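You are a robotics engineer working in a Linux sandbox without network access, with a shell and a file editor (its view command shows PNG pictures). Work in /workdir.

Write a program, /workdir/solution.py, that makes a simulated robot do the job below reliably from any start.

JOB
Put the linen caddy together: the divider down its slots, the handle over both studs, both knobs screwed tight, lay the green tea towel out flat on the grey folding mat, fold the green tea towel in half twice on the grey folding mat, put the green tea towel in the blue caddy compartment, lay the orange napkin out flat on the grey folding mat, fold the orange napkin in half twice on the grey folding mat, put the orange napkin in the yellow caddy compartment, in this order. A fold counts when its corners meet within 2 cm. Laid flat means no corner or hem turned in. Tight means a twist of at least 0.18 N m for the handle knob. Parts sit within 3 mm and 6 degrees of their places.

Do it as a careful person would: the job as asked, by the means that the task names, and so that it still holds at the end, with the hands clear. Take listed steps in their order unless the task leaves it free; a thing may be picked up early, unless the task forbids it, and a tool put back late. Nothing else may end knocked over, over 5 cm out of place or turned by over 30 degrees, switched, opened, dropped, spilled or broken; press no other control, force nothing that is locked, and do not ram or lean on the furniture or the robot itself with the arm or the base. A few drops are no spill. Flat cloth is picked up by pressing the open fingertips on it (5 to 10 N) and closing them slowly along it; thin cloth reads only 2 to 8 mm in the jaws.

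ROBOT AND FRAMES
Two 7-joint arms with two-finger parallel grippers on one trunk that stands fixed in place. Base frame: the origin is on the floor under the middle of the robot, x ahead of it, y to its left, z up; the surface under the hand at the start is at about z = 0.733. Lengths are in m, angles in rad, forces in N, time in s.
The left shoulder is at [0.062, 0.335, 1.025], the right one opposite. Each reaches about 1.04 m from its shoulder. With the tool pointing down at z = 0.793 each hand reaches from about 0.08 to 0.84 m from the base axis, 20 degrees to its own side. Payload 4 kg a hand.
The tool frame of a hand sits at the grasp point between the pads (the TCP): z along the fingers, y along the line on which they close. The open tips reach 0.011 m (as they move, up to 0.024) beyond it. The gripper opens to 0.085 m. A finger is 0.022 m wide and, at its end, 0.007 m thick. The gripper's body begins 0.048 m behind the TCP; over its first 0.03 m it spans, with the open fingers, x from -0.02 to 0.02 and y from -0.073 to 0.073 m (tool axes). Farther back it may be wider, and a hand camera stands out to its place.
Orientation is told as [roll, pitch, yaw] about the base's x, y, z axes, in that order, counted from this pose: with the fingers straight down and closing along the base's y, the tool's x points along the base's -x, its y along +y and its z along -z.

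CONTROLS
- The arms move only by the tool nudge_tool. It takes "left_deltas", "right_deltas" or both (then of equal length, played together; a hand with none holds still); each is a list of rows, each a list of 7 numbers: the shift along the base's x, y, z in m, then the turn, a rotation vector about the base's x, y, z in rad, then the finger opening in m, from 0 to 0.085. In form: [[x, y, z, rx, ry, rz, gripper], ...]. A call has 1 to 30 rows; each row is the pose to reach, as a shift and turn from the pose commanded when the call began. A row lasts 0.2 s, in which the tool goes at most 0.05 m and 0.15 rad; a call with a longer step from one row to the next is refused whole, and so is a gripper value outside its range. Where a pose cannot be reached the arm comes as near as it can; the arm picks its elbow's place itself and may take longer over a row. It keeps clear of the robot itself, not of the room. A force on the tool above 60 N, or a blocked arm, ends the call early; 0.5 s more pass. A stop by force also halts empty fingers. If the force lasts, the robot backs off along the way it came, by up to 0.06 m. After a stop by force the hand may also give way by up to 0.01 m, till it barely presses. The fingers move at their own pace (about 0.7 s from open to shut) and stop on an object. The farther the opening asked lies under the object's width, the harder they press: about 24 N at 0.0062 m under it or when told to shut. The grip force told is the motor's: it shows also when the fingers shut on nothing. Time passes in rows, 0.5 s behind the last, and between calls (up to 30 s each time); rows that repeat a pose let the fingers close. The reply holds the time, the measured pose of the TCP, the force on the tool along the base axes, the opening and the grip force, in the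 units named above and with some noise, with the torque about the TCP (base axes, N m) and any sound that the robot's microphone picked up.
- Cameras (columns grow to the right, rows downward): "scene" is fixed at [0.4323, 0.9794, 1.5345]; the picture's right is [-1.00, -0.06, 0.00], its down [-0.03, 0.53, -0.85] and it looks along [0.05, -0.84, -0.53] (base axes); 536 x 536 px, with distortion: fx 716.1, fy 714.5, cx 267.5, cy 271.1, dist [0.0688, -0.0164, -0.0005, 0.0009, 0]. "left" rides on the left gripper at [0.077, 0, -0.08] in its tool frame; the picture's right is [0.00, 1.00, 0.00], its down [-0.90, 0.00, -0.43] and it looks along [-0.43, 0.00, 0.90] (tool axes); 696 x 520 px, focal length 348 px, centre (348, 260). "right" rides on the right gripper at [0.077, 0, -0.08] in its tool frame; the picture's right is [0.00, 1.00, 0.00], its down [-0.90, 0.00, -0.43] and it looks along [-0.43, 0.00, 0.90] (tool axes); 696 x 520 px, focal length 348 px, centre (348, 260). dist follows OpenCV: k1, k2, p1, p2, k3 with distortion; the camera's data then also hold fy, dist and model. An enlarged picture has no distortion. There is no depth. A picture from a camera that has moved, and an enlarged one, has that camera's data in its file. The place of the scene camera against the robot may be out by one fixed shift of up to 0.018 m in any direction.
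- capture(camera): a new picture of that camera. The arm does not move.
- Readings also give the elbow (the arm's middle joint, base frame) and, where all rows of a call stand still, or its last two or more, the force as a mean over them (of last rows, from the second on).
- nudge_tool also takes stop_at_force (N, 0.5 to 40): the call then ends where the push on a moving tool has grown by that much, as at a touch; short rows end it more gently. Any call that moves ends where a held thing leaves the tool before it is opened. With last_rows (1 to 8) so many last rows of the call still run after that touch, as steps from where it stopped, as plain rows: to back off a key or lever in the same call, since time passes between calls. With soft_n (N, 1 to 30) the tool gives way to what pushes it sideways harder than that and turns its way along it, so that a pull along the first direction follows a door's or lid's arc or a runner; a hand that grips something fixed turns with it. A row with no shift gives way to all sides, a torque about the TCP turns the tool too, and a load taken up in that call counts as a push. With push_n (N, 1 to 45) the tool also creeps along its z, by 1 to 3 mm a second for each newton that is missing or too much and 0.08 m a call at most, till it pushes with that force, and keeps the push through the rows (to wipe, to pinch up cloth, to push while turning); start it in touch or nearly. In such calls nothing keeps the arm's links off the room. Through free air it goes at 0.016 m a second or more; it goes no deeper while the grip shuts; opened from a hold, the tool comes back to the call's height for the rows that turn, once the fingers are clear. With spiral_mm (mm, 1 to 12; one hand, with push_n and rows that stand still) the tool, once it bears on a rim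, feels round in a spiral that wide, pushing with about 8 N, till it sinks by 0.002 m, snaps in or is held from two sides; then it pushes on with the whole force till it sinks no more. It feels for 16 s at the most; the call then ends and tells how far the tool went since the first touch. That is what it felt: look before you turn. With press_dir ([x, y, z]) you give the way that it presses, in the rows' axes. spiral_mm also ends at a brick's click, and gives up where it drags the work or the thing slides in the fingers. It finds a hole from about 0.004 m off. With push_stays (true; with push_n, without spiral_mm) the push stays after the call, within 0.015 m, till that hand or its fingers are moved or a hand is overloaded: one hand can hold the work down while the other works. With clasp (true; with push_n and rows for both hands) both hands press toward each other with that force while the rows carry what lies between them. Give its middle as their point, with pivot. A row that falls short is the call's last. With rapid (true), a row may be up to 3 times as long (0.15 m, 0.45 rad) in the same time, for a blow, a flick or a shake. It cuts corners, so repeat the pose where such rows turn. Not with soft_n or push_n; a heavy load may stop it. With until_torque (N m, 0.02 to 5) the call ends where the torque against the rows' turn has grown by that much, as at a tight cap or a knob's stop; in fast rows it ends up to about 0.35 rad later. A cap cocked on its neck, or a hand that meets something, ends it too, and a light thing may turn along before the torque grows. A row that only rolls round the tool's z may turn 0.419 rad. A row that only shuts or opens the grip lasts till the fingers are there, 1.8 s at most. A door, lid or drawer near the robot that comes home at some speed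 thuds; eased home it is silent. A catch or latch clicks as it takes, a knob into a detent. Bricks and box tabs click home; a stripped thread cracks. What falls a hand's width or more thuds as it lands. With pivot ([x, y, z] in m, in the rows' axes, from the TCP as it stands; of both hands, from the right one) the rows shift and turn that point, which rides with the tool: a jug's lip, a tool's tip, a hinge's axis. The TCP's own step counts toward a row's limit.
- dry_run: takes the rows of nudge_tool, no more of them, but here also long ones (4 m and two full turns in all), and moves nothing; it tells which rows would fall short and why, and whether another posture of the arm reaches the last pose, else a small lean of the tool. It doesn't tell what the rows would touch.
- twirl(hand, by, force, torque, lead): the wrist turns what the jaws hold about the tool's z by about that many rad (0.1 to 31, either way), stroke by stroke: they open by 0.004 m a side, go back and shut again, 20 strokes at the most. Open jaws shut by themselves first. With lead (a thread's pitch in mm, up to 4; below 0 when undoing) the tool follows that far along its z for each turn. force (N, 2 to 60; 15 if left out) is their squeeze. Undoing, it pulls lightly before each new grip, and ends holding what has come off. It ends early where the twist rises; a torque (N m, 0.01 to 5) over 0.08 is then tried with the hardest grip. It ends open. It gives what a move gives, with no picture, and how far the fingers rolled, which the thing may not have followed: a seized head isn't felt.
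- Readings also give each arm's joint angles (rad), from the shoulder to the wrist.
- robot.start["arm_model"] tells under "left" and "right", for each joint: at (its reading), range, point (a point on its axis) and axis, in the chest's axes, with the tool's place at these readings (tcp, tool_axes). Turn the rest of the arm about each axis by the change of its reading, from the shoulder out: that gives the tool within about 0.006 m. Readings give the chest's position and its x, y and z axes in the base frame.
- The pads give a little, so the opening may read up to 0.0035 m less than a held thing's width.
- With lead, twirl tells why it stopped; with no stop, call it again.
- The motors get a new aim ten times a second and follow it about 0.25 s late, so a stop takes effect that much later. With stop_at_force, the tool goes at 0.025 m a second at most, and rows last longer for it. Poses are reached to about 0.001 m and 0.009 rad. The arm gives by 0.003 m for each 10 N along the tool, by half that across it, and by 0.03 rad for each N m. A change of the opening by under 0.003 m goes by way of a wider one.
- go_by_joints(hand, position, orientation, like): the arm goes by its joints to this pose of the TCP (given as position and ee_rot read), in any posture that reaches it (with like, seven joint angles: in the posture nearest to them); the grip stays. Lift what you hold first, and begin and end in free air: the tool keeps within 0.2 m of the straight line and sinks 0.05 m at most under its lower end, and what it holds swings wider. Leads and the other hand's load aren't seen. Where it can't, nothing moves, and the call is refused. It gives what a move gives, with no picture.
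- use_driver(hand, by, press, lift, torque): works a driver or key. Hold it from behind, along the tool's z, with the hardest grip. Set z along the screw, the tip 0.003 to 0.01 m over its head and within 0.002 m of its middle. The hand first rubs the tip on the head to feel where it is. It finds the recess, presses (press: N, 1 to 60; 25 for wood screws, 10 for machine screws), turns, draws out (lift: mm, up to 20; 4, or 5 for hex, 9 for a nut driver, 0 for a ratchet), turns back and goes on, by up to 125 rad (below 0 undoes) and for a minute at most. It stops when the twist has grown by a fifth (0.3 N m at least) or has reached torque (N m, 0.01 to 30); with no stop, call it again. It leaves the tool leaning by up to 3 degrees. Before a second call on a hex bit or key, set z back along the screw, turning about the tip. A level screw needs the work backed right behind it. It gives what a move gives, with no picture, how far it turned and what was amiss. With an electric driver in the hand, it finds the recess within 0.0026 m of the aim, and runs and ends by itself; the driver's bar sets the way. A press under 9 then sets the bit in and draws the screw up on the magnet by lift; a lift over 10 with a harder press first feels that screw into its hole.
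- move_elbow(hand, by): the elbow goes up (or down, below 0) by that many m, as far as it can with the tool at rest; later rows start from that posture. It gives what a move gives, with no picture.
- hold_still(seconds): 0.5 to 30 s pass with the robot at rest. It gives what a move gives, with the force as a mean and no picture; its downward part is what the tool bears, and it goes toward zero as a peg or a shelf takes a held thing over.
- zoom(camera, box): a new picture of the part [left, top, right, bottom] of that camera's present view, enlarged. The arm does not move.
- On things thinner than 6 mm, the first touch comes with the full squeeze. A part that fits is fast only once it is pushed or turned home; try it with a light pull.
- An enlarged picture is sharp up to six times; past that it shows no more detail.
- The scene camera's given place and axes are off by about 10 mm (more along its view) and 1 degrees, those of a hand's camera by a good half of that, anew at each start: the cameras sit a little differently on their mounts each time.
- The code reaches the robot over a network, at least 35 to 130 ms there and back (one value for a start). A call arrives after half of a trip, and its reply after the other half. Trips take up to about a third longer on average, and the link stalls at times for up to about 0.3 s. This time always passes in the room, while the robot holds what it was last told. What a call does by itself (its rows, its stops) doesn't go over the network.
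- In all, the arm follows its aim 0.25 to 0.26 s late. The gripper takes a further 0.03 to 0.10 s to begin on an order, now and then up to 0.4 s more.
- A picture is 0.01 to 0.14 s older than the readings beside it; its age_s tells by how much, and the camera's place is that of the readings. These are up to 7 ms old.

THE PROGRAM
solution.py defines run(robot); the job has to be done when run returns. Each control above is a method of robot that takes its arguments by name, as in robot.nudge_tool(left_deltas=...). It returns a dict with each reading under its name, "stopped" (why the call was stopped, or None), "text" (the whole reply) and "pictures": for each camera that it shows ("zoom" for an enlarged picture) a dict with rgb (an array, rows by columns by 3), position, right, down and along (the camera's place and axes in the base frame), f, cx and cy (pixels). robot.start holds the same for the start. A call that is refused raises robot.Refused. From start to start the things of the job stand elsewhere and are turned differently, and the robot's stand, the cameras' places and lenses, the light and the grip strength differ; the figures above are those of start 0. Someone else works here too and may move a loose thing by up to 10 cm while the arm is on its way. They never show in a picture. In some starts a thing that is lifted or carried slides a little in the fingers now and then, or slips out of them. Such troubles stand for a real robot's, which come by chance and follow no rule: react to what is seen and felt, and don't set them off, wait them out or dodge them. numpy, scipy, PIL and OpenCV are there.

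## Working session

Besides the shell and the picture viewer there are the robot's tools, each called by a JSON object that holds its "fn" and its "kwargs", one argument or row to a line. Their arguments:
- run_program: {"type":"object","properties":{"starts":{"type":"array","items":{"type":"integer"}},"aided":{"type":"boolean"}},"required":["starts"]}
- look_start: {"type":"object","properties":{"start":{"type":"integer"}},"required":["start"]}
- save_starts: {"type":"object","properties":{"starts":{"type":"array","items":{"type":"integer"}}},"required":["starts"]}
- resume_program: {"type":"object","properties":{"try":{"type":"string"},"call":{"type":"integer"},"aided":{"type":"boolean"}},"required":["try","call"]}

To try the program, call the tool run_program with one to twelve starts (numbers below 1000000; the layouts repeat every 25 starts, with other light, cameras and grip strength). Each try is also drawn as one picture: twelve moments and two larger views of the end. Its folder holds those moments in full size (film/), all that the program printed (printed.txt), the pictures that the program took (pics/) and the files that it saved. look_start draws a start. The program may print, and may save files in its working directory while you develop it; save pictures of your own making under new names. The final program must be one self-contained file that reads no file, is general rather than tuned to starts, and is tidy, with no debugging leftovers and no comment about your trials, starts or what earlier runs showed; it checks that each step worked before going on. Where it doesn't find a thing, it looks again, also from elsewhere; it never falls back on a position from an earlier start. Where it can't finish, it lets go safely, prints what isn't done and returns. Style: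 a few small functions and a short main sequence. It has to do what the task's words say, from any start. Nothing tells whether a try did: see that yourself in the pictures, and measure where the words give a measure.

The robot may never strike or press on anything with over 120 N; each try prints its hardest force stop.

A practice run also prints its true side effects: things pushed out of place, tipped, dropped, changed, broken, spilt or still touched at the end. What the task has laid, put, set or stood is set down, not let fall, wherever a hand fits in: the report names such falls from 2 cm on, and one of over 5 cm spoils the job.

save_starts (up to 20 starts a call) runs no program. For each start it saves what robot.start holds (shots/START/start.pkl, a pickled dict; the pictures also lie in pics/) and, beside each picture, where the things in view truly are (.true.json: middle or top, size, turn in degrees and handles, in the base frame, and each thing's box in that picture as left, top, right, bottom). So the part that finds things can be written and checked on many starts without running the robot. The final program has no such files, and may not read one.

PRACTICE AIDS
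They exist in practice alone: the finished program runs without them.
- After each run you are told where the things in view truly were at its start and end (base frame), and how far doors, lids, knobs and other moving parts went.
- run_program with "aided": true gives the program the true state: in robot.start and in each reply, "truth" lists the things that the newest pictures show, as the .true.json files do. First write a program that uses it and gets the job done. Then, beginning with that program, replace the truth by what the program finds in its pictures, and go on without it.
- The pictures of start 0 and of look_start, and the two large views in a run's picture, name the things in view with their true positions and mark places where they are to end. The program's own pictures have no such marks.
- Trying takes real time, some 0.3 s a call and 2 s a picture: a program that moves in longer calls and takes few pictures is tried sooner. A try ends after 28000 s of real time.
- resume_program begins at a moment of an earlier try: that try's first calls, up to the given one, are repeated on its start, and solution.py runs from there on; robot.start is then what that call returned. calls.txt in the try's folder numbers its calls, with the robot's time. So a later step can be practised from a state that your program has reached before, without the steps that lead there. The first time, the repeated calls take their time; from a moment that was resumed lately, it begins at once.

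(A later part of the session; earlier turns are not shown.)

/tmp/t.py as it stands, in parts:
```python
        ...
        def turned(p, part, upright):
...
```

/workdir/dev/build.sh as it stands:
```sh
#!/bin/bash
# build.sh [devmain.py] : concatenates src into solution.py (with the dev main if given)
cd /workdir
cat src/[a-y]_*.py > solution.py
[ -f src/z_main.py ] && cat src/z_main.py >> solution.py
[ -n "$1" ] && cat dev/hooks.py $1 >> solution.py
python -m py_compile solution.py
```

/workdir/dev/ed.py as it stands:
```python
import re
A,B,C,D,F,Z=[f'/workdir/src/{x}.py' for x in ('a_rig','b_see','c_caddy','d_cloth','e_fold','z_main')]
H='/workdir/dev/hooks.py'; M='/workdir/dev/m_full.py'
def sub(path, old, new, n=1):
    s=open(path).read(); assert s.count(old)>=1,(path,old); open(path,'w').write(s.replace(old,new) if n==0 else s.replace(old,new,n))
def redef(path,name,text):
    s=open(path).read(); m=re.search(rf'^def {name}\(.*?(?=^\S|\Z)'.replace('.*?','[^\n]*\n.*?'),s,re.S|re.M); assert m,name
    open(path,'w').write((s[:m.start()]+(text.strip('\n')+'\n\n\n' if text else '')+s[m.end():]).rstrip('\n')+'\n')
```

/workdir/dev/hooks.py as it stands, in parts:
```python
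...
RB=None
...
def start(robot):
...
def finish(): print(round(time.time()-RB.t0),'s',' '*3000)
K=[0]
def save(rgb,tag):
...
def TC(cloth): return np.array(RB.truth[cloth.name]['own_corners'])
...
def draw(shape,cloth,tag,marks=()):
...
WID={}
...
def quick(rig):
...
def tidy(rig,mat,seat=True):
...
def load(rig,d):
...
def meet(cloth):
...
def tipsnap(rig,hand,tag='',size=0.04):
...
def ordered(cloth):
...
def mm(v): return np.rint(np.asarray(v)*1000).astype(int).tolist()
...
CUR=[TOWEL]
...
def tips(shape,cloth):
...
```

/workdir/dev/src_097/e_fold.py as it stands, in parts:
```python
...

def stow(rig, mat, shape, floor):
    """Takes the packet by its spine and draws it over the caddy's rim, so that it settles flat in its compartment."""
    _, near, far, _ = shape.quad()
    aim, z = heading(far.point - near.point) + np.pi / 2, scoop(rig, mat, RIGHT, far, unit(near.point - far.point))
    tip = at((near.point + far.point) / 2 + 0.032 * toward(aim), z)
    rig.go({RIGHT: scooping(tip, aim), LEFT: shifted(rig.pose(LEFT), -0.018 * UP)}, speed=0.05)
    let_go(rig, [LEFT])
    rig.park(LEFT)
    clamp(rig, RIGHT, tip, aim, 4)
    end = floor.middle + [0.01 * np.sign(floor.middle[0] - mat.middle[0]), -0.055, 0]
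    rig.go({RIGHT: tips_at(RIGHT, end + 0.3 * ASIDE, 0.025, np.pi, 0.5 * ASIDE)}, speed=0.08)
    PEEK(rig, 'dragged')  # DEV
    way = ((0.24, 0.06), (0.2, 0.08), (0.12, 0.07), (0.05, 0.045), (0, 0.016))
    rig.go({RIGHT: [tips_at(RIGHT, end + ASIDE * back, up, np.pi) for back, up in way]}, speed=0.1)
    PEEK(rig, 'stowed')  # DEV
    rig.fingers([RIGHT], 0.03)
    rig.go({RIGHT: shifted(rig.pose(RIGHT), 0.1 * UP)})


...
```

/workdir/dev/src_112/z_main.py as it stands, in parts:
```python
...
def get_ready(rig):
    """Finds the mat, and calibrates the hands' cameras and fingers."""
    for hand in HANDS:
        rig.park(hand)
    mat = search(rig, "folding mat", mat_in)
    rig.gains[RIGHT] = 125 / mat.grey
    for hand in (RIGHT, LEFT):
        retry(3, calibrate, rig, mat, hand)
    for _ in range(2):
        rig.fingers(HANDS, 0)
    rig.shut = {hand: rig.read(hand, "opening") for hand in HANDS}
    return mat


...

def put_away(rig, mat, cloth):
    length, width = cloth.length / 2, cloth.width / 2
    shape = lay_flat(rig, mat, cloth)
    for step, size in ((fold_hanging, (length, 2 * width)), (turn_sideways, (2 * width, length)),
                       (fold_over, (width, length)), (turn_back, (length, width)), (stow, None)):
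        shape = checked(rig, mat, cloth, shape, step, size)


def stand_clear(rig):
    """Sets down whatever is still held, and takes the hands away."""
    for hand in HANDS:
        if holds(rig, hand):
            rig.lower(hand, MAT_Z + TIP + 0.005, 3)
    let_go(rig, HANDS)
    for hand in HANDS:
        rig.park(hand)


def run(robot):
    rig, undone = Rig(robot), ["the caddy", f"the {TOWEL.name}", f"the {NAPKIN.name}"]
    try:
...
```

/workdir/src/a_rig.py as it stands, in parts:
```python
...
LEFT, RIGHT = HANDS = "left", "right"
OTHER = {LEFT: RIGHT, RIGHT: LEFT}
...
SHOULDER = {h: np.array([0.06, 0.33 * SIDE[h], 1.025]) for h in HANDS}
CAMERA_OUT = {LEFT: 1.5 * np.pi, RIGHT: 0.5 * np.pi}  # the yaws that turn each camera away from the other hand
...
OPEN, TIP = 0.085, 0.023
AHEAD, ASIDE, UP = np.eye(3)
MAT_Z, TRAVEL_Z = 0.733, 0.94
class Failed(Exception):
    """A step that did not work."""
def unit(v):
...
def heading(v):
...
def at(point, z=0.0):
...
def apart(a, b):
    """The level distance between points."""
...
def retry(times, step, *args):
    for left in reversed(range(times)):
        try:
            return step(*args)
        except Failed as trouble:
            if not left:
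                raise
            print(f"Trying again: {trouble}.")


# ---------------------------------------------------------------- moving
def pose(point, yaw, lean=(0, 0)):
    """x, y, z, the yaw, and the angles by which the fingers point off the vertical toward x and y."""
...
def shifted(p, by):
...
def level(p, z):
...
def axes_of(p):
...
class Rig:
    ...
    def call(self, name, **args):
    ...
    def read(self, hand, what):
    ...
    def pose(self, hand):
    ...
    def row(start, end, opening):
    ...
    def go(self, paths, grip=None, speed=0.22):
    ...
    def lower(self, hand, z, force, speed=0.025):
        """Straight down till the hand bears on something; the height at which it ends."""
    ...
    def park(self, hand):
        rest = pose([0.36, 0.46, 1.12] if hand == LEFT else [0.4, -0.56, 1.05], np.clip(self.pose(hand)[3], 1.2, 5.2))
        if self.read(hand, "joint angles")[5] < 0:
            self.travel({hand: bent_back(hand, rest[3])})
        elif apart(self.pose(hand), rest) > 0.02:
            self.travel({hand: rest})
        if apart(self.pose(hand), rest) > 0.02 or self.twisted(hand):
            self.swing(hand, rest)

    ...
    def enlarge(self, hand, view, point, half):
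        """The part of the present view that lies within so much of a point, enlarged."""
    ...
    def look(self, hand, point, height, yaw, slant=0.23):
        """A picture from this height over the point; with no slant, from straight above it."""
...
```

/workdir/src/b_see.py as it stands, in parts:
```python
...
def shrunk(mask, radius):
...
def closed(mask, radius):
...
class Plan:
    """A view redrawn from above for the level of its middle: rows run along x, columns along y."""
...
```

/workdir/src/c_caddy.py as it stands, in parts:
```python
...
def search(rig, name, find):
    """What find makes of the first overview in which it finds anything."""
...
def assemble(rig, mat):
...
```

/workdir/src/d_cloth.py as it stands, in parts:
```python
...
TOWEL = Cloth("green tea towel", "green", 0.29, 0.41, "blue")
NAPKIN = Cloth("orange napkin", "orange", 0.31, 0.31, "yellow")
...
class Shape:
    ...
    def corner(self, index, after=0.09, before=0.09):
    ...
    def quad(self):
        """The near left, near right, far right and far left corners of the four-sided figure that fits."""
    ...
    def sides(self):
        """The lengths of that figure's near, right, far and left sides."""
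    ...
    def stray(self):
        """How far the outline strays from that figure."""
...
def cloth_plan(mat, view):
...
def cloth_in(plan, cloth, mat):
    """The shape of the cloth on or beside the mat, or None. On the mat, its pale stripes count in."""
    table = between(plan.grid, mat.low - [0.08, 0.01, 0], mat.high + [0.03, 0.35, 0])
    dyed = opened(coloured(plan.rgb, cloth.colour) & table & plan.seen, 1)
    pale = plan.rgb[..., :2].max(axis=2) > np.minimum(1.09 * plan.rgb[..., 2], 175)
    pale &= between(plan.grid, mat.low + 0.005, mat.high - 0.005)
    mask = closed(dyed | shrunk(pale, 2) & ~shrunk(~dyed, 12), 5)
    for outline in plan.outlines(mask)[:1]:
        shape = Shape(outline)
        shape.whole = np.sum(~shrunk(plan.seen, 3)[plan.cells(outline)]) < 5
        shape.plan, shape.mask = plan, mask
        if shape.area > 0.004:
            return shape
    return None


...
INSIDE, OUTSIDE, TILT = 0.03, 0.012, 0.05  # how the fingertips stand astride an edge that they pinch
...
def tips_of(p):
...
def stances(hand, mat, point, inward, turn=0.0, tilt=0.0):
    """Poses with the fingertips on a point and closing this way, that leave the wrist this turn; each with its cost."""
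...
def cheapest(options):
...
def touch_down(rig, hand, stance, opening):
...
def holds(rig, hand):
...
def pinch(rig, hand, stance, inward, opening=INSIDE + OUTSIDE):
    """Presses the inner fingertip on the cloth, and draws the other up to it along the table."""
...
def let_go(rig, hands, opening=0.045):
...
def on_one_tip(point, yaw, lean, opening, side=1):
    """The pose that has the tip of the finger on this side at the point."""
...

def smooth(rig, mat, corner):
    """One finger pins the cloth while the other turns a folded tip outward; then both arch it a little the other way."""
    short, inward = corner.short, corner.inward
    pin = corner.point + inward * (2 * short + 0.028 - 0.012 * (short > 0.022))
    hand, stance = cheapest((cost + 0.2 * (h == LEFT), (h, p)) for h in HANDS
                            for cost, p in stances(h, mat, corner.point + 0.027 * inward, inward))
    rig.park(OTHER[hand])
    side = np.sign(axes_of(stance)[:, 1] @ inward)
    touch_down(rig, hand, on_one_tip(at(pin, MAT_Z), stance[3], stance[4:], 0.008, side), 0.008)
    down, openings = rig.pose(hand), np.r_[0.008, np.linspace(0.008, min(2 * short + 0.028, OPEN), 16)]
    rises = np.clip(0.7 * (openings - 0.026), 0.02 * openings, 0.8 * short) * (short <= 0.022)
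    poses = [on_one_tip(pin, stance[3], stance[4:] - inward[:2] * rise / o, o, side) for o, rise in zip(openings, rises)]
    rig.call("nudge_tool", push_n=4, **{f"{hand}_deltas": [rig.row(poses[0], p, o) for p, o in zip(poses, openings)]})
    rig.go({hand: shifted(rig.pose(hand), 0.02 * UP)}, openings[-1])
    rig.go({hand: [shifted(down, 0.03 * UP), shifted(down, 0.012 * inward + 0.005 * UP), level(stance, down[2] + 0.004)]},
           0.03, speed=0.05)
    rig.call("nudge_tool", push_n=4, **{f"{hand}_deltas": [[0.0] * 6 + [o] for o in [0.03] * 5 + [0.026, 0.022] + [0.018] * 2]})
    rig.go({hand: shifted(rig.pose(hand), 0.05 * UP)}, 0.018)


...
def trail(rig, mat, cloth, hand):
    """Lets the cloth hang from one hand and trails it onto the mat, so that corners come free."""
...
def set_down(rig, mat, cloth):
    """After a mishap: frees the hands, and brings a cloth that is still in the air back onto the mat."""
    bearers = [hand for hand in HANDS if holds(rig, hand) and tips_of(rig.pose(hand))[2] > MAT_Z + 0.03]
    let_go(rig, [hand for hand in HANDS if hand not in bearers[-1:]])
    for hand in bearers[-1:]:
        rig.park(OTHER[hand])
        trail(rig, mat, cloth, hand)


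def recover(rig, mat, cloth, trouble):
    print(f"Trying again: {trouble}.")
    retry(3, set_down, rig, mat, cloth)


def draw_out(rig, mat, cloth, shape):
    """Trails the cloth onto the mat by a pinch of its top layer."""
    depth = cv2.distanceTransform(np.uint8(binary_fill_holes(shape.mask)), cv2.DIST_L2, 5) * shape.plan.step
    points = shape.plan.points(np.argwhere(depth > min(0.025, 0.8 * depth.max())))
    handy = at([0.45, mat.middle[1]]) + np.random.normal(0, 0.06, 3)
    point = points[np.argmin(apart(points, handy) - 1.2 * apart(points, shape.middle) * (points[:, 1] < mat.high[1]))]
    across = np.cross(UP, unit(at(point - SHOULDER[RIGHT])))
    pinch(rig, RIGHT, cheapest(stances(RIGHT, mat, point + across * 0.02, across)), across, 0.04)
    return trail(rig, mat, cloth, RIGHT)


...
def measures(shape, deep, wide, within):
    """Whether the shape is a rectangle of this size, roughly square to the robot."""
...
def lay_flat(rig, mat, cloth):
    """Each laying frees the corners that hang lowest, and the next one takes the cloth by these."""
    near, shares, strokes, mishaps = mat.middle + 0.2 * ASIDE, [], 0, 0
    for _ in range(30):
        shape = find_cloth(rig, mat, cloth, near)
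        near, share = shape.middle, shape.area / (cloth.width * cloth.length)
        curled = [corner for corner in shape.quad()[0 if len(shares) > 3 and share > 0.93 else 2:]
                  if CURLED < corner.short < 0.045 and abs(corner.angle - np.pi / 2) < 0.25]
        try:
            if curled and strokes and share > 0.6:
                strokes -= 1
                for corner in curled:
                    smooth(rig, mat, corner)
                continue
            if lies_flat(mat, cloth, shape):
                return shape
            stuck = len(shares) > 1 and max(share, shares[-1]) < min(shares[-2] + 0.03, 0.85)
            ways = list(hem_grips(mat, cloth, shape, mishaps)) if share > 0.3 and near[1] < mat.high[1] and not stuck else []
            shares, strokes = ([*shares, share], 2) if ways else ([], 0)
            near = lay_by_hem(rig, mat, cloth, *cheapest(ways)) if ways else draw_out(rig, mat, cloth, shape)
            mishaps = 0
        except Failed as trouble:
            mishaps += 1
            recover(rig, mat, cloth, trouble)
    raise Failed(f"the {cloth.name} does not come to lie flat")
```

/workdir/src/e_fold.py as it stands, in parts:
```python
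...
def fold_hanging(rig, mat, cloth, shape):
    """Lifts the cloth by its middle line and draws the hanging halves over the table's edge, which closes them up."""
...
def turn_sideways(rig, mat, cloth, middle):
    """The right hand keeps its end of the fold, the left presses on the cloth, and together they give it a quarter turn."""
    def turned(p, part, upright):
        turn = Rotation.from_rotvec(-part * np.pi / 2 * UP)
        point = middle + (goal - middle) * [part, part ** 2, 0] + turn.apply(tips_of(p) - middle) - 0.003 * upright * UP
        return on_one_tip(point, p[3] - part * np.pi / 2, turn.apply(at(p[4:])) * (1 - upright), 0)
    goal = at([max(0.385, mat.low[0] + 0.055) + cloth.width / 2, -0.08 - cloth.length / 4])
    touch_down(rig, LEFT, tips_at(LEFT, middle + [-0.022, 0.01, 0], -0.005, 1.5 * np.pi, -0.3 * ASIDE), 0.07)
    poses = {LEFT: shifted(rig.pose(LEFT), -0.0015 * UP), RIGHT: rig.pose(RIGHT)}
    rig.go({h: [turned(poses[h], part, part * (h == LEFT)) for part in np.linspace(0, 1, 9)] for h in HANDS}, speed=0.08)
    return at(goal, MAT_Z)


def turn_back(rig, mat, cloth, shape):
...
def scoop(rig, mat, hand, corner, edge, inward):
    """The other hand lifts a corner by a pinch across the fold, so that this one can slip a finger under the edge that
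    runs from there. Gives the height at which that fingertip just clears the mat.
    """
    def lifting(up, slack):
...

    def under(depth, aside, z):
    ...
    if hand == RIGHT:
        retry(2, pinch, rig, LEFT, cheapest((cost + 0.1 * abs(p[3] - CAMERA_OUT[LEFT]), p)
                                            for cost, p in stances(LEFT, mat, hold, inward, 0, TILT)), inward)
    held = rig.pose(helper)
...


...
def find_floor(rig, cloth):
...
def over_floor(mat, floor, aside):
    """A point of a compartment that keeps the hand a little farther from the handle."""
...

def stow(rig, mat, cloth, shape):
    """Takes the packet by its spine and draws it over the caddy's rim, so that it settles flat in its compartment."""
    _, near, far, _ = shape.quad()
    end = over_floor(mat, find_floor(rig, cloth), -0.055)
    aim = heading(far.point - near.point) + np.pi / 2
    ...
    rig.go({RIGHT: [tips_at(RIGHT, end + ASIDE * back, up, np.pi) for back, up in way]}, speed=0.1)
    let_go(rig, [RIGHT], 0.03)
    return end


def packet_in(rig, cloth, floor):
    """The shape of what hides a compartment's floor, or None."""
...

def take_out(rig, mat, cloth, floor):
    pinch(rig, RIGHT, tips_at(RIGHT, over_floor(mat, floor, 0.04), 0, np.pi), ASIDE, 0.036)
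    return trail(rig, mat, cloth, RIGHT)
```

```bash
cd /workdir; cat > /tmp/e.py <<'E'
import sys; sys.path.insert(0,'/workdir/dev')
from ed import *
sub(F,'''turned(poses[h], part, part * (h == LEFT)) for part in np.linspace(0, 1, 9)] for h in HANDS}, speed=0.08)''','''turned(poses[h], part, part if h == LEFT else 0.9 * np.sin(np.pi * part)) for part in np.linspace(0, 1, 9)]
            for h in HANDS}, speed=0.08)''')
redef(D,'smooth','''
def smooth(rig, mat, corner):
    """One finger pins the cloth while the other turns a folded tip outward; then both stroke and press it flat."""
    short, inward = corner.short, corner.inward
    pin = corner.point + inward * (2 * short + 0.028 - 0.012 * (short > 0.022))
    hand, stance = cheapest((cost + 0.2 * (h == LEFT), (h, p)) for h in HANDS
                            for cost, p in stances(h, mat, corner.point + 0.008 * inward, inward))
    rig.park(OTHER[hand])
    side = np.sign(axes_of(stance)[:, 1] @ inward)
    touch_down(rig, hand, on_one_tip(at(pin, MAT_Z), stance[3], stance[4:], 0.008, side), 0.008)
    down, openings = rig.pose(hand), np.r_[0.008, np.linspace(0.008, min(2 * short + 0.028, OPEN), 16)]
    rises = np.clip(0.7 * (openings - 0.026), 0.02 * openings, 0.8 * short) * (short <= 0.022)
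    poses = [on_one_tip(pin, stance[3], stance[4:] - inward[:2] * rise / o, o, side) for o, rise in zip(openings, rises)]
    rig.call("nudge_tool", push_n=4, **{f"{hand}_deltas": [rig.row(poses[0], p, o) for p, o in zip(poses, openings)]})
    rig.go({hand: shifted(rig.pose(hand), 0.015 * UP)}, openings[-1])
    rig.go({hand: [shifted(down, 0.03 * UP), shifted(down, 0.005 * UP)]}, 0, speed=0.06)
    rig.go({hand: level(stance, down[2] + 0.005)}, speed=0.04)
    rig.lower(hand, MAT_Z, 3)
''')
redef(D,'examine','''
def close_up(rig, mat, corner, slant):
    """An enlarged plan of a corner, seen aslant from outside, so that a tip that curls up seems to end short."""
    point, yaw = corner.point + 0.025 * corner.inward, heading(np.maximum(corner.inward, [0, -1, 0]))
    view = rig.look(RIGHT, np.minimum(point, mat.high - [0.09, -1, -1]), 0.3, yaw, slant)
    return Plan(rig.enlarge(RIGHT, view, point, 0.075), point, 0.08, 0.0005)
''')
sub(D,'''    mask = closed(dyed | shrunk(pale, 2) & ~shrunk(~dyed, 12), 5)''','''    mask = closed(dyed | shrunk(pale, 2) & ~shrunk(~dyed, round(0.018 / plan.step)), round(0.0075 / plan.step))''')
redef(D,'draw_out','''
def loose_part(mat, shape):
    """A point of the cloth that is within easy reach and, on the mat, far from the cloth's middle."""
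    depth = cv2.distanceTransform(np.uint8(binary_fill_holes(shape.mask)), cv2.DIST_L2, 5) * shape.plan.step
    points = shape.plan.points(np.argwhere(depth > min(0.025, 0.8 * depth.max())))
    handy = at([0.45, mat.middle[1]]) + np.random.normal(0, 0.06, 3)
    return points[np.argmin(apart(points, handy) - 1.2 * apart(points, shape.middle) * (points[:, 1] < mat.high[1]))]


def draw_out(rig, mat, cloth, point):
    """Trails the cloth onto the mat by a pinch of its top layer."""
    across = np.cross(UP, unit(at(point - SHOULDER[RIGHT])))
    pinch(rig, RIGHT, cheapest(stances(RIGHT, mat, point + across * 0.02, across)), across, 0.04)
    return trail(rig, mat, cloth, RIGHT)
''')
sub(D,'draw_out(rig, mat, cloth, shape)\n            mishaps','draw_out(rig, mat, cloth, loose_part(mat, shape))\n            mishaps')
sub(D,'stuck = len(shares) > 1 and','stuck = mishaps > 2 or len(shares) > 1 and')
sub(D,'[0 if len(shares) > 3 and share > 0.93 else 2:]','[0 if share > 0.93 else 2:]')
sub(D,'([*shares, share], 2)','([*shares, share], 1 + (share > 0.9))')
sub(A,'''        elif apart(self.pose(hand), rest) > 0.02:''','''        elif np.linalg.norm(self.pose(hand)[:3] - rest[:3]) > 0.02:''')
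sub(F,'''    return at(goal, MAT_Z)
''','''    return cloth_in(cloth_plan(mat, rig.look(LEFT, at(goal, MAT_Z), 0.42, np.pi)), cloth, mat)
''')
sub(F,'''        retry(2, pinch, rig, LEFT, cheapest((cost + 0.1 * abs(p[3] - CAMERA_OUT[LEFT]), p)
                                            for cost, p in stances(LEFT, mat, hold, inward, 0, TILT)), inward)''','''        retry(3, pinch, rig, LEFT, cheapest((cost + 0.1 * abs(p[3] - CAMERA_OUT[LEFT]), p)
                                            for cost, p in stances(LEFT, mat, hold, inward, 0, TILT)), inward)''')
sub(F,'def stow(rig, mat, cloth, shape):','def stow(rig, mat, shape, floor):')
sub(F,'end = over_floor(mat, find_floor(rig, cloth), -0.055)','end = over_floor(mat, floor, -0.055)')
sub(F,'''    let_go(rig, [RIGHT], 0.03)
    return end
''','''    let_go(rig, [RIGHT], 0.03)
''')
sub(F,'over_floor(mat, floor, 0.04), 0, np.pi)','over_floor(mat, floor, 0.02) - 0.04 * AHEAD, 0, np.pi)')
redef(Z,'checked','''
def sized(shape, deep, wide):
    if shape is None or not measures(shape, deep, wide, 0.025):
        raise Failed("the cloth is not neatly folded")
    return shape
''')
redef(Z,'put_away','''
def put_away(rig, mat, cloth):
    """Lays the cloth out, folds it twice and stows it. If that does not come out well, it is opened up again."""
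    length, width = cloth.length / 2, cloth.width / 2
    shape = lay_flat(rig, mat, cloth)
    shape = sized(turn_sideways(rig, mat, cloth, fold_hanging(rig, mat, cloth, shape)), cloth.width, length)
    shape = find_cloth(rig, mat, cloth, fold_over(rig, mat, cloth, shape))
    shape = find_cloth(rig, mat, cloth, turn_back(rig, mat, cloth, shape))
    if not neat(rig, mat, cloth, shape, 0.6):
        draw_out(rig, mat, cloth, shape.quad()[0].tip + 0.055 * shape.quad()[0].inward)
        raise Failed(f"the corners of the {cloth.name} do not meet")
    floor = find_floor(rig, cloth)
    stow(rig, mat, shape, floor)
    shape = packet_in(rig, cloth, floor)
    if shape is None:
        raise Failed(f"the {cloth.name} is not in its compartment")
    if not neat(rig, mat, cloth, shape, 0.3):
        retry(3, take_out, rig, mat, cloth, floor)
        raise Failed(f"the {cloth.name} did not stay neatly folded")
''')
sub(F,'def take_out(','''def neat(rig, mat, cloth, shape, slant):
    return measures(shape, cloth.length / 2, cloth.width / 2, 0.025)


def take_out(''')
sub(D,'''    near, shares, strokes, mishaps = mat.middle + 0.2 * ASIDE, [], 0, 0
''','''    near, shares, strokes, mishaps = mat.middle + 0.2 * ASIDE, [], 0, 0
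    retry(3, set_down, rig, mat, cloth)
''')
sub(D,'''            recover(rig, mat, cloth, trouble)
''','''            print(f"Trying again: {trouble}.")
            retry(3, set_down, rig, mat, cloth)
''')
redef(D,'recover','')
sub(D,'''    bearers = [hand for hand in HANDS if holds(rig, hand) and tips_of(rig.pose(hand))[2] > MAT_Z + 0.03]
    let_go(rig, [hand for hand in HANDS if hand not in bearers[-1:]])
''','''    bearers = [hand for hand in HANDS if holds(rig, hand) and tips_of(rig.pose(hand))[2] > MAT_Z + 0.03]
    for hand in HANDS:
        if hand not in bearers[-1:] and (rig.grip[hand] == 0 or rig.pose(hand)[2] < 0.85):
            let_go(rig, [hand], max(rig.grip[hand], 0.045))
''')
sub(Z,'''    rig.shut = {hand: rig.read(hand, "opening") for hand in HANDS}
    return mat''','''    rig.shut = {hand: rig.read(hand, "opening") for hand in HANDS}
    return search(rig, "folding mat", mat_in)''')
E
python /tmp/e.py
cat > dev/m_full.py <<'E'
import json, random, builtins
LIMIT=2000; MORE=1600; REAL=False
class Stop(Exception): pass
def print(*a,**k):
    if 'file' not in k and not (len(a)>2 and str(a[-1]).isspace()):
        if str(a[0]).startswith('Trying again'): a=(f'<{RB.n} {a[0][14:75]}>',); k=dict(end=' ')
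        with open('out.txt','a') as f: builtins.print(*a,**k,file=f)
    else: builtins.print(*a,**k)
def rec(**k):
    with open('rec.jsonl','a') as f: f.write(json.dumps(dict(k,n=RB.n,pic=K[0]-1,t=RB.t,**globals().get('VAR',{})))+'\n')
ORD=[None]
def rel(cloth): T=TC(cloth)[ORD[0]]; return mm(T[[3,2,1]]-T[0]) if np.ptp(T,axis=0).max()<0.12 else mm([T[3]-T[0],T[2]-T[1]])
def state(what,**k):
    cloth=CUR[0]; t=RB.truth[cloth.name]
    rec(what=what,cloth=cloth.colour,rel=rel(cloth),T=mm(TC(cloth)[ORD[0]]),m=meet(cloth),w=dict(WID),o=t['lies_open'],top=mm(t['top_z']-MAT_Z),**k); WID.clear()
_flat,_clamp,_fc,_smooth,_draw,_close,_neat,_turn,_over,_stow=lay_flat,clamp,find_cloth,smooth,draw_out,close_up,neat,turn_sideways,fold_over,stow
def find_cloth(*a):
    if time.time()-RB.t0>LIMIT: raise Stop
    return _fc(*a)
def smooth(*a): print(f'S{a[2].short*1000:.0f}',end=' '); return _smooth(*a)
def draw_out(*a): print('D',end=''); return _draw(*a)
TAG=['t']
def close_up(rig,mat,corner,slant):
    pl=_close(rig,mat,corner,slant); cloth=CUR[0]
    pickle.dump(dict(rgb=pl.rgb.astype(np.float16),seen=pl.seen,origin=pl.corner,step=pl.step,corner=tuple(corner),slant=slant,pose=rig.pose(RIGHT),truth=RB.truth[cloth.name],cloth=tuple(cloth),order=ORD[0],mat=tuple(mat),tag=TAG[0]),open(f'c{K[0]:03d}{TAG[0]}.pkl','wb'))
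    save(pl.rgb,TAG[0]+meet(cloth)); return pl
def clamp(rig,hand,*a):
    try: _clamp(rig,hand,*a)
    finally: WID['c']=round(float(rig.width(hand))*1000,1); print(f'c{WID["c"]}',end=' '); tipsnap(rig,hand,'c',0.08); WID['at']=mm(TC(CUR[0])[ORD[0]]-tips_of(rig.pose(hand)))
def lay_flat(rig,mat,cloth):
    if 'CHOICES' in globals(): VAR.update({k:random.choice(v) for k,v in CHOICES.items()})
    CUR[0]=cloth; TAG[0]='t'; t0=RB.t; print('\n'+cloth.colour,end=' '); shape=_flat(rig,mat,cloth); ORD[0]=ordered(cloth); print('FLAT',tips(shape,cloth),end=' ')
    for c in shape.quad(): close_up(rig,mat,c,0.6)
    state('flat',took=round(RB.t-t0),tips=tips(shape,cloth),sides=mm(shape.sides()))
    return shape
def turn_sideways(*a):
    s=_turn(*a); print('TURN',RB.n,meet(CUR[0]),end=' ')
    if s: draw(s,CUR[0],'turn'); state('turn',sides=mm(s.sides()),stray=mm(s.stray()),whole=bool(s.whole))
    return s
def fold_over(rig,*a):
    r=_over(rig,*a); print('OVER',end=' '); rig.view(RIGHT); state('over'); return r
def neat(rig,mat,cloth,shape,slant):
    TAG[0]='F' if slant>0.4 else 'IN'; ok=_neat(rig,mat,cloth,shape,slant)
    if ok: close_up(rig,mat,shape.quad()[0],slant)
    state(TAG[0],ok=bool(ok),sides=mm(shape.sides()),stray=mm(shape.stray())); print(TAG[0],RB.n,meet(cloth),'ok' if ok else 'NO',end=' '); return ok
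def run(robot):
    rig=start(robot)
    try:
        if REAL:
            mat=get_ready(rig); pickle.dump((rig.mount,rig.gains,rig.shut,mat._asdict()),open('state.pkl','wb'))
            try: assemble(rig,mat); print('ASM',RB.n,RB.t)
            except Failed as e:
                print('ASMFAIL',e); v=rig.look(RIGHT,mat.middle-0.2*ASIDE,0.5,np.pi/2); save(v.rgb,'asm'); tidy(rig,mat)
        else: mat=quick(rig)
        for cloth in (TOWEL,NAPKIN): retry(4,put_away,rig,mat,cloth)
        print('DONE',RB.t)
        for cloth in (NAPKIN,TOWEL,NAPKIN):
            if time.time()-RB.t0<MORE: retry(3,take_out,rig,mat,cloth,find_floor(rig,cloth)); retry(4,put_away,rig,mat,cloth)
        stand_clear(rig)
    except Stop: print('TIME')
    except Exception: print(traceback.format_exc(chain=False)[-500:])
    finish()
E
cat > dev/m_r.py <<'E'
def run(robot):
    rig=start(robot); builtins.print(time.strftime('%X'))
    try:
        mat=load(rig,'112_start109'); rig.view(RIGHT)
        put_away(rig,mat,TOWEL); take_out(rig,mat,TOWEL,find_floor(rig,TOWEL)); find_cloth(rig,mat,TOWEL,mat.middle)
    except Exception: print(traceback.format_exc(chain=False)[-500:])
    finish()
E
dev/build.sh "dev/m_full.py dev/m_r.py"
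```

```text
(no output)
```

{"fn": "resume_program", "kwargs": {
  "try": "112_start109",
  "call": 169,
  "aided": true
}}

```text
start 109: the program ran to its end; ended at 615 s after 117 calls; force stops 0; side effects: none; picture: runs/116_start109/film.png
truly, at the start (base frame, m): caddy divider middle [0.718, -0.275, 0.761], turned 72.0 degrees; caddy handle middle [0.589, -0.363, 0.741], turned -67.0 degrees; handle knob middle [0.374, -0.433, 0.744], turned -52.0 degrees; handle knob middle [0.489, -0.448, 0.744], turned -150.0 degrees; green tea towel middle [0.375, 0.083, 0.747], its own corners [[0.39, 0.169, 0.731], [0.328, 0.125, 0.741], [0.415, -0.046, 0.731], [0.496, 0.021, 0.731]], 27% lying open; grey folding mat top [0.55, -0.285, 0.733], turned -90.0 degrees; blue caddy compartment top [0.429, -0.645, 0.736], turned -90.0 degrees; orange napkin middle [0.705, 0.073, 0.749], its own corners [[0.728, 0.104, 0.731], [0.787, 0.076, 0.76], [0.766, 0.039, 0.745], [0.589, 0.104, 0.731]], 27% lying open; yellow caddy compartment top [0.672, -0.645, 0.736], turned -90.0 degrees; fountain tower middle [0.49, 0.278, 0.797], turned -90.0 degrees; fountain auger middle [0.585, 0.298, 0.819], turned -90.0 degrees; linen caddy middle [0.54, -0.645, 0.805], turned -90.0 degrees; peg stand middle [0.585, 0.298, 0.741], turned -90.0 degrees; small tier middle [0.375, 0.293, 0.743], turned -90.0 degrees
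truly, at the end (base frame, m): caddy divider middle [0.561, -0.64, 0.764], turned 92.0 degrees; caddy handle middle [0.561, -0.641, 0.858], turned -88.0 degrees; handle knob middle [0.564, -0.757, 0.883], turned -48.0 degrees; handle knob middle [0.557, -0.524, 0.883], turned -149.0 degrees; green tea towel middle [0.595, -0.221, 0.742], its own corners [[0.501, -0.232, 0.74], [0.616, -0.407, 0.751], [0.462, -0.133, 0.754], [0.558, -0.005, 0.731]], 48% lying open; grey folding mat top [0.55, -0.285, 0.733], turned -90.0 degrees; blue caddy compartment top [0.429, -0.644, 0.736], turned -88.0 degrees; orange napkin middle [0.703, 0.074, 0.748], its own corners [[0.728, 0.104, 0.731], [0.788, 0.074, 0.756], [0.764, 0.028, 0.741], [0.587, 0.109, 0.731]], 27% lying open; yellow caddy compartment top [0.672, -0.637, 0.736], turned -88.0 degrees; tier spacer middle [0.34, 0.493, 0.738], turned -90.0 degrees; fountain crown middle [0.35, 0.398, 0.742], turned -90.0 degrees; fountain base middle [0.49, 0.533, 0.772], turned -90.0 degrees; tier spacer middle [0.34, 0.573, 0.738], turned -90.0 degrees; medium tier middle [0.475, 0.383, 0.743], turned -90.0 degrees; small tier middle [0.375, 0.293, 0.743], turned -90.0 degrees; fountain auger middle [0.585, 0.298, 0.819], turned -90.0 degrees
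```

```bash
cd /workdir; cat runs/116*/out.txt; cut -c1-500 runs/116*/printed.txt; cut -c1-330 runs/116*/rec.jsonl; python dev/mont.py view/a.png 5 320 runs/116*/v*.png
```

```text
green |0@5 o100 FLAT d1/0/7 c-5/2/1 b10/15/7 a3/0/7 l2.0 r2.3 TURN 38 _m7,12 c2.1 OVER |7@61 o26_m25 |8@68 o26_m26 F 71 _m26 ok l6.2 c7.5 IN 103 _m25 ok r1.9 |12@117 o48 00:53:31
368 s                                                                                                                                                                                                                                                                                                                                                                                                                                                                                                               
{"what": "flat", "cloth": "green", "rel": [[410, -10, 0], [409, 2, 13]], "T": [[355, -90, 734], [347, -379, 736], [756, -377, 749], [765, -100, 734]], "m": "", "w": {}, "o": 1.0, "top": 16, "took": 390, "tips": "d1/0/7 c-5/2/1 b10/15/7 a3/0/7", "sides": [288, 412, 289, 408], "n": 18, "pic": 4, "t": 390.2}
{"what": "turn", "cloth": "green", "rel": [[7, 0, 1], [2, -1, -12]], "T": [[652, -67, 737], [369, -89, 746], [371, -90, 734], [659, -67, 738]], "m": "_m7,12", "w": {"left": 2.0, "right": 2.3}, "o": 0.5, "top": 28, "sides": [197, 292, 203, 293], "stray": 10, "whole": false, "n": 38, "pic": 5, "t": 441.9}
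{"what": "over", "cloth": "green", "rel": [[5, -1, 0], [-4, -12, 21], [-4, -2, 4]], "T": [[646, -65, 736], [642, -67, 740], [642, -77, 757], [651, -66, 736]], "m": "_m25", "w": {"c": 2.1, "at": [[260, 55, -8], [-19, 29, 19], [-16, 27, 16], [268, 55, -8]]}, "o": 0.26, "top": 24, "n": 57, "pic": 6, "t": 484.5}
{"what": "F", "cloth": "green", "rel": [[1, 5, -1], [11, -7, 20], [1, -4, 2]], "T": [[393, -94, 736], [394, -98, 738], [404, -101, 756], [394, -89, 735]], "m": "_m26", "w": {}, "o": 0.26, "top": 23, "ok": true, "sides": [143, 212, 144, 203], "stray": 4, "n": 71, "pic": 9, "t": 518.6}
{"what": "IN", "cloth": "green", "rel": [[-1, 0, -2], [10, -7, 19], [2, 4, 0]], "T": [[313, -602, 739], [315, -598, 739], [323, -609, 758], [312, -602, 737]], "m": "_m25", "w": {"left": 6.2, "c": 7.5, "at": [[-102, 98, -8], [-100, 96, -6], [-90, 92, 11], [-101, 102, -9]]}, "o": 0.25, "top": 26, "ok": true, "sides": [143, 204, 14
```

View /workdir/view/a.png

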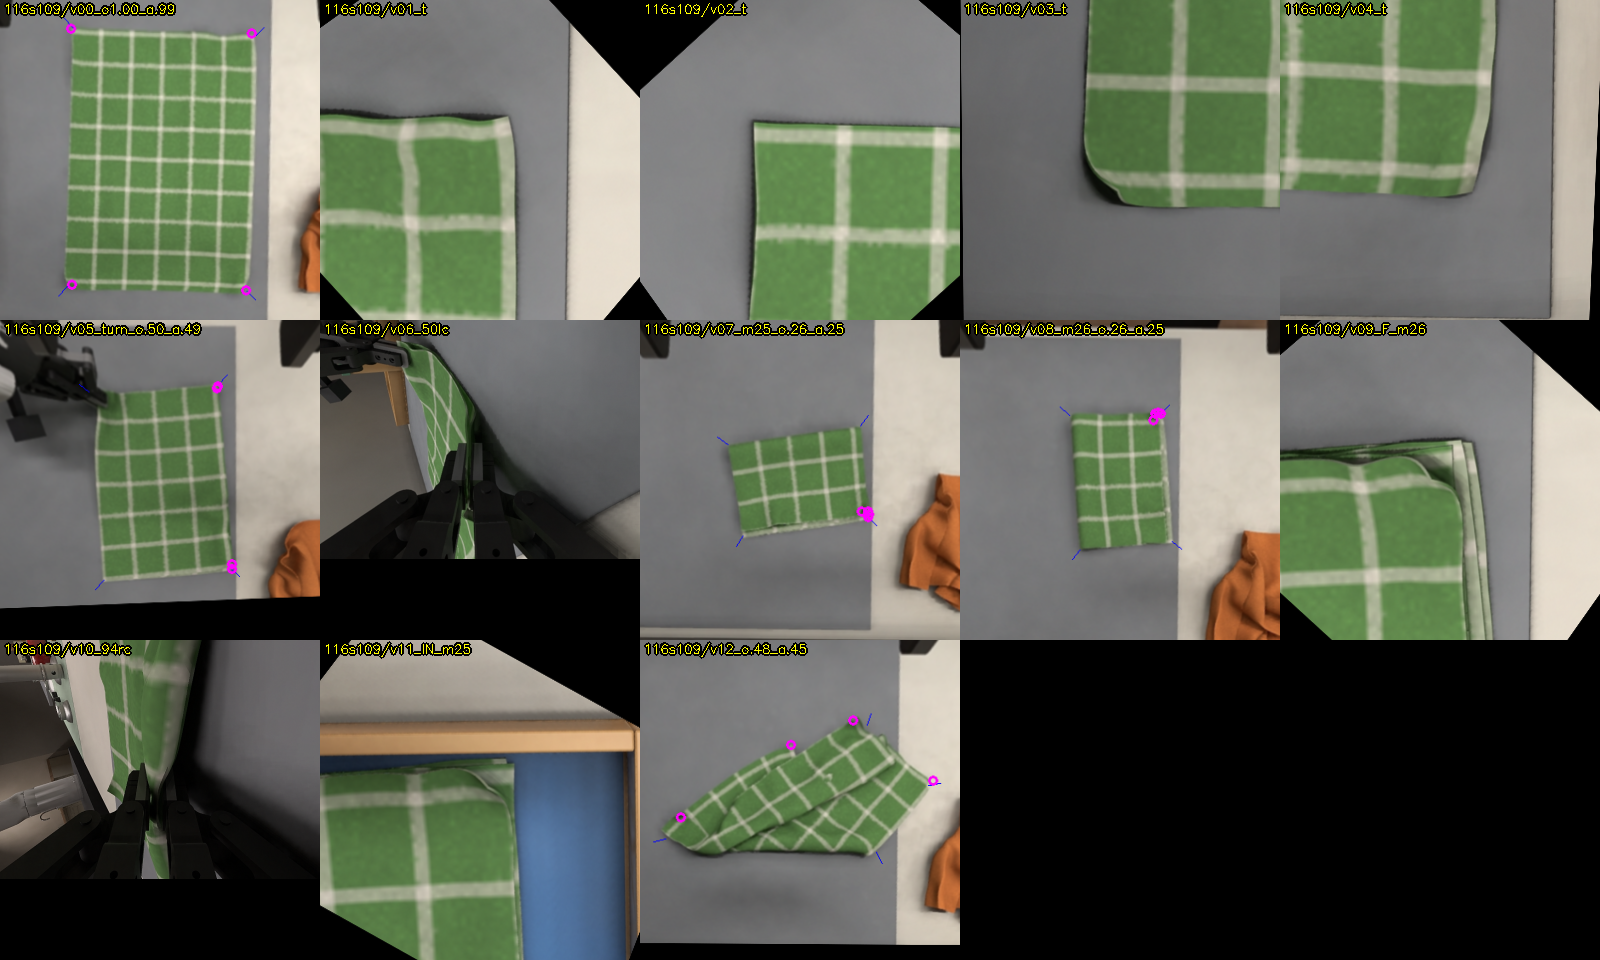

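```bash
cd /workdir; python - <<'E'
import sys; sys.path.insert(0,'/workdir/dev')
from ed import *
sub(F,'at(goal, MAT_Z), 0.42, np.pi))','at(goal, MAT_Z), 0.42, np.pi, 0.3))')
E
dev/build.sh dev/m_full.py
```

```text
(no output)
```

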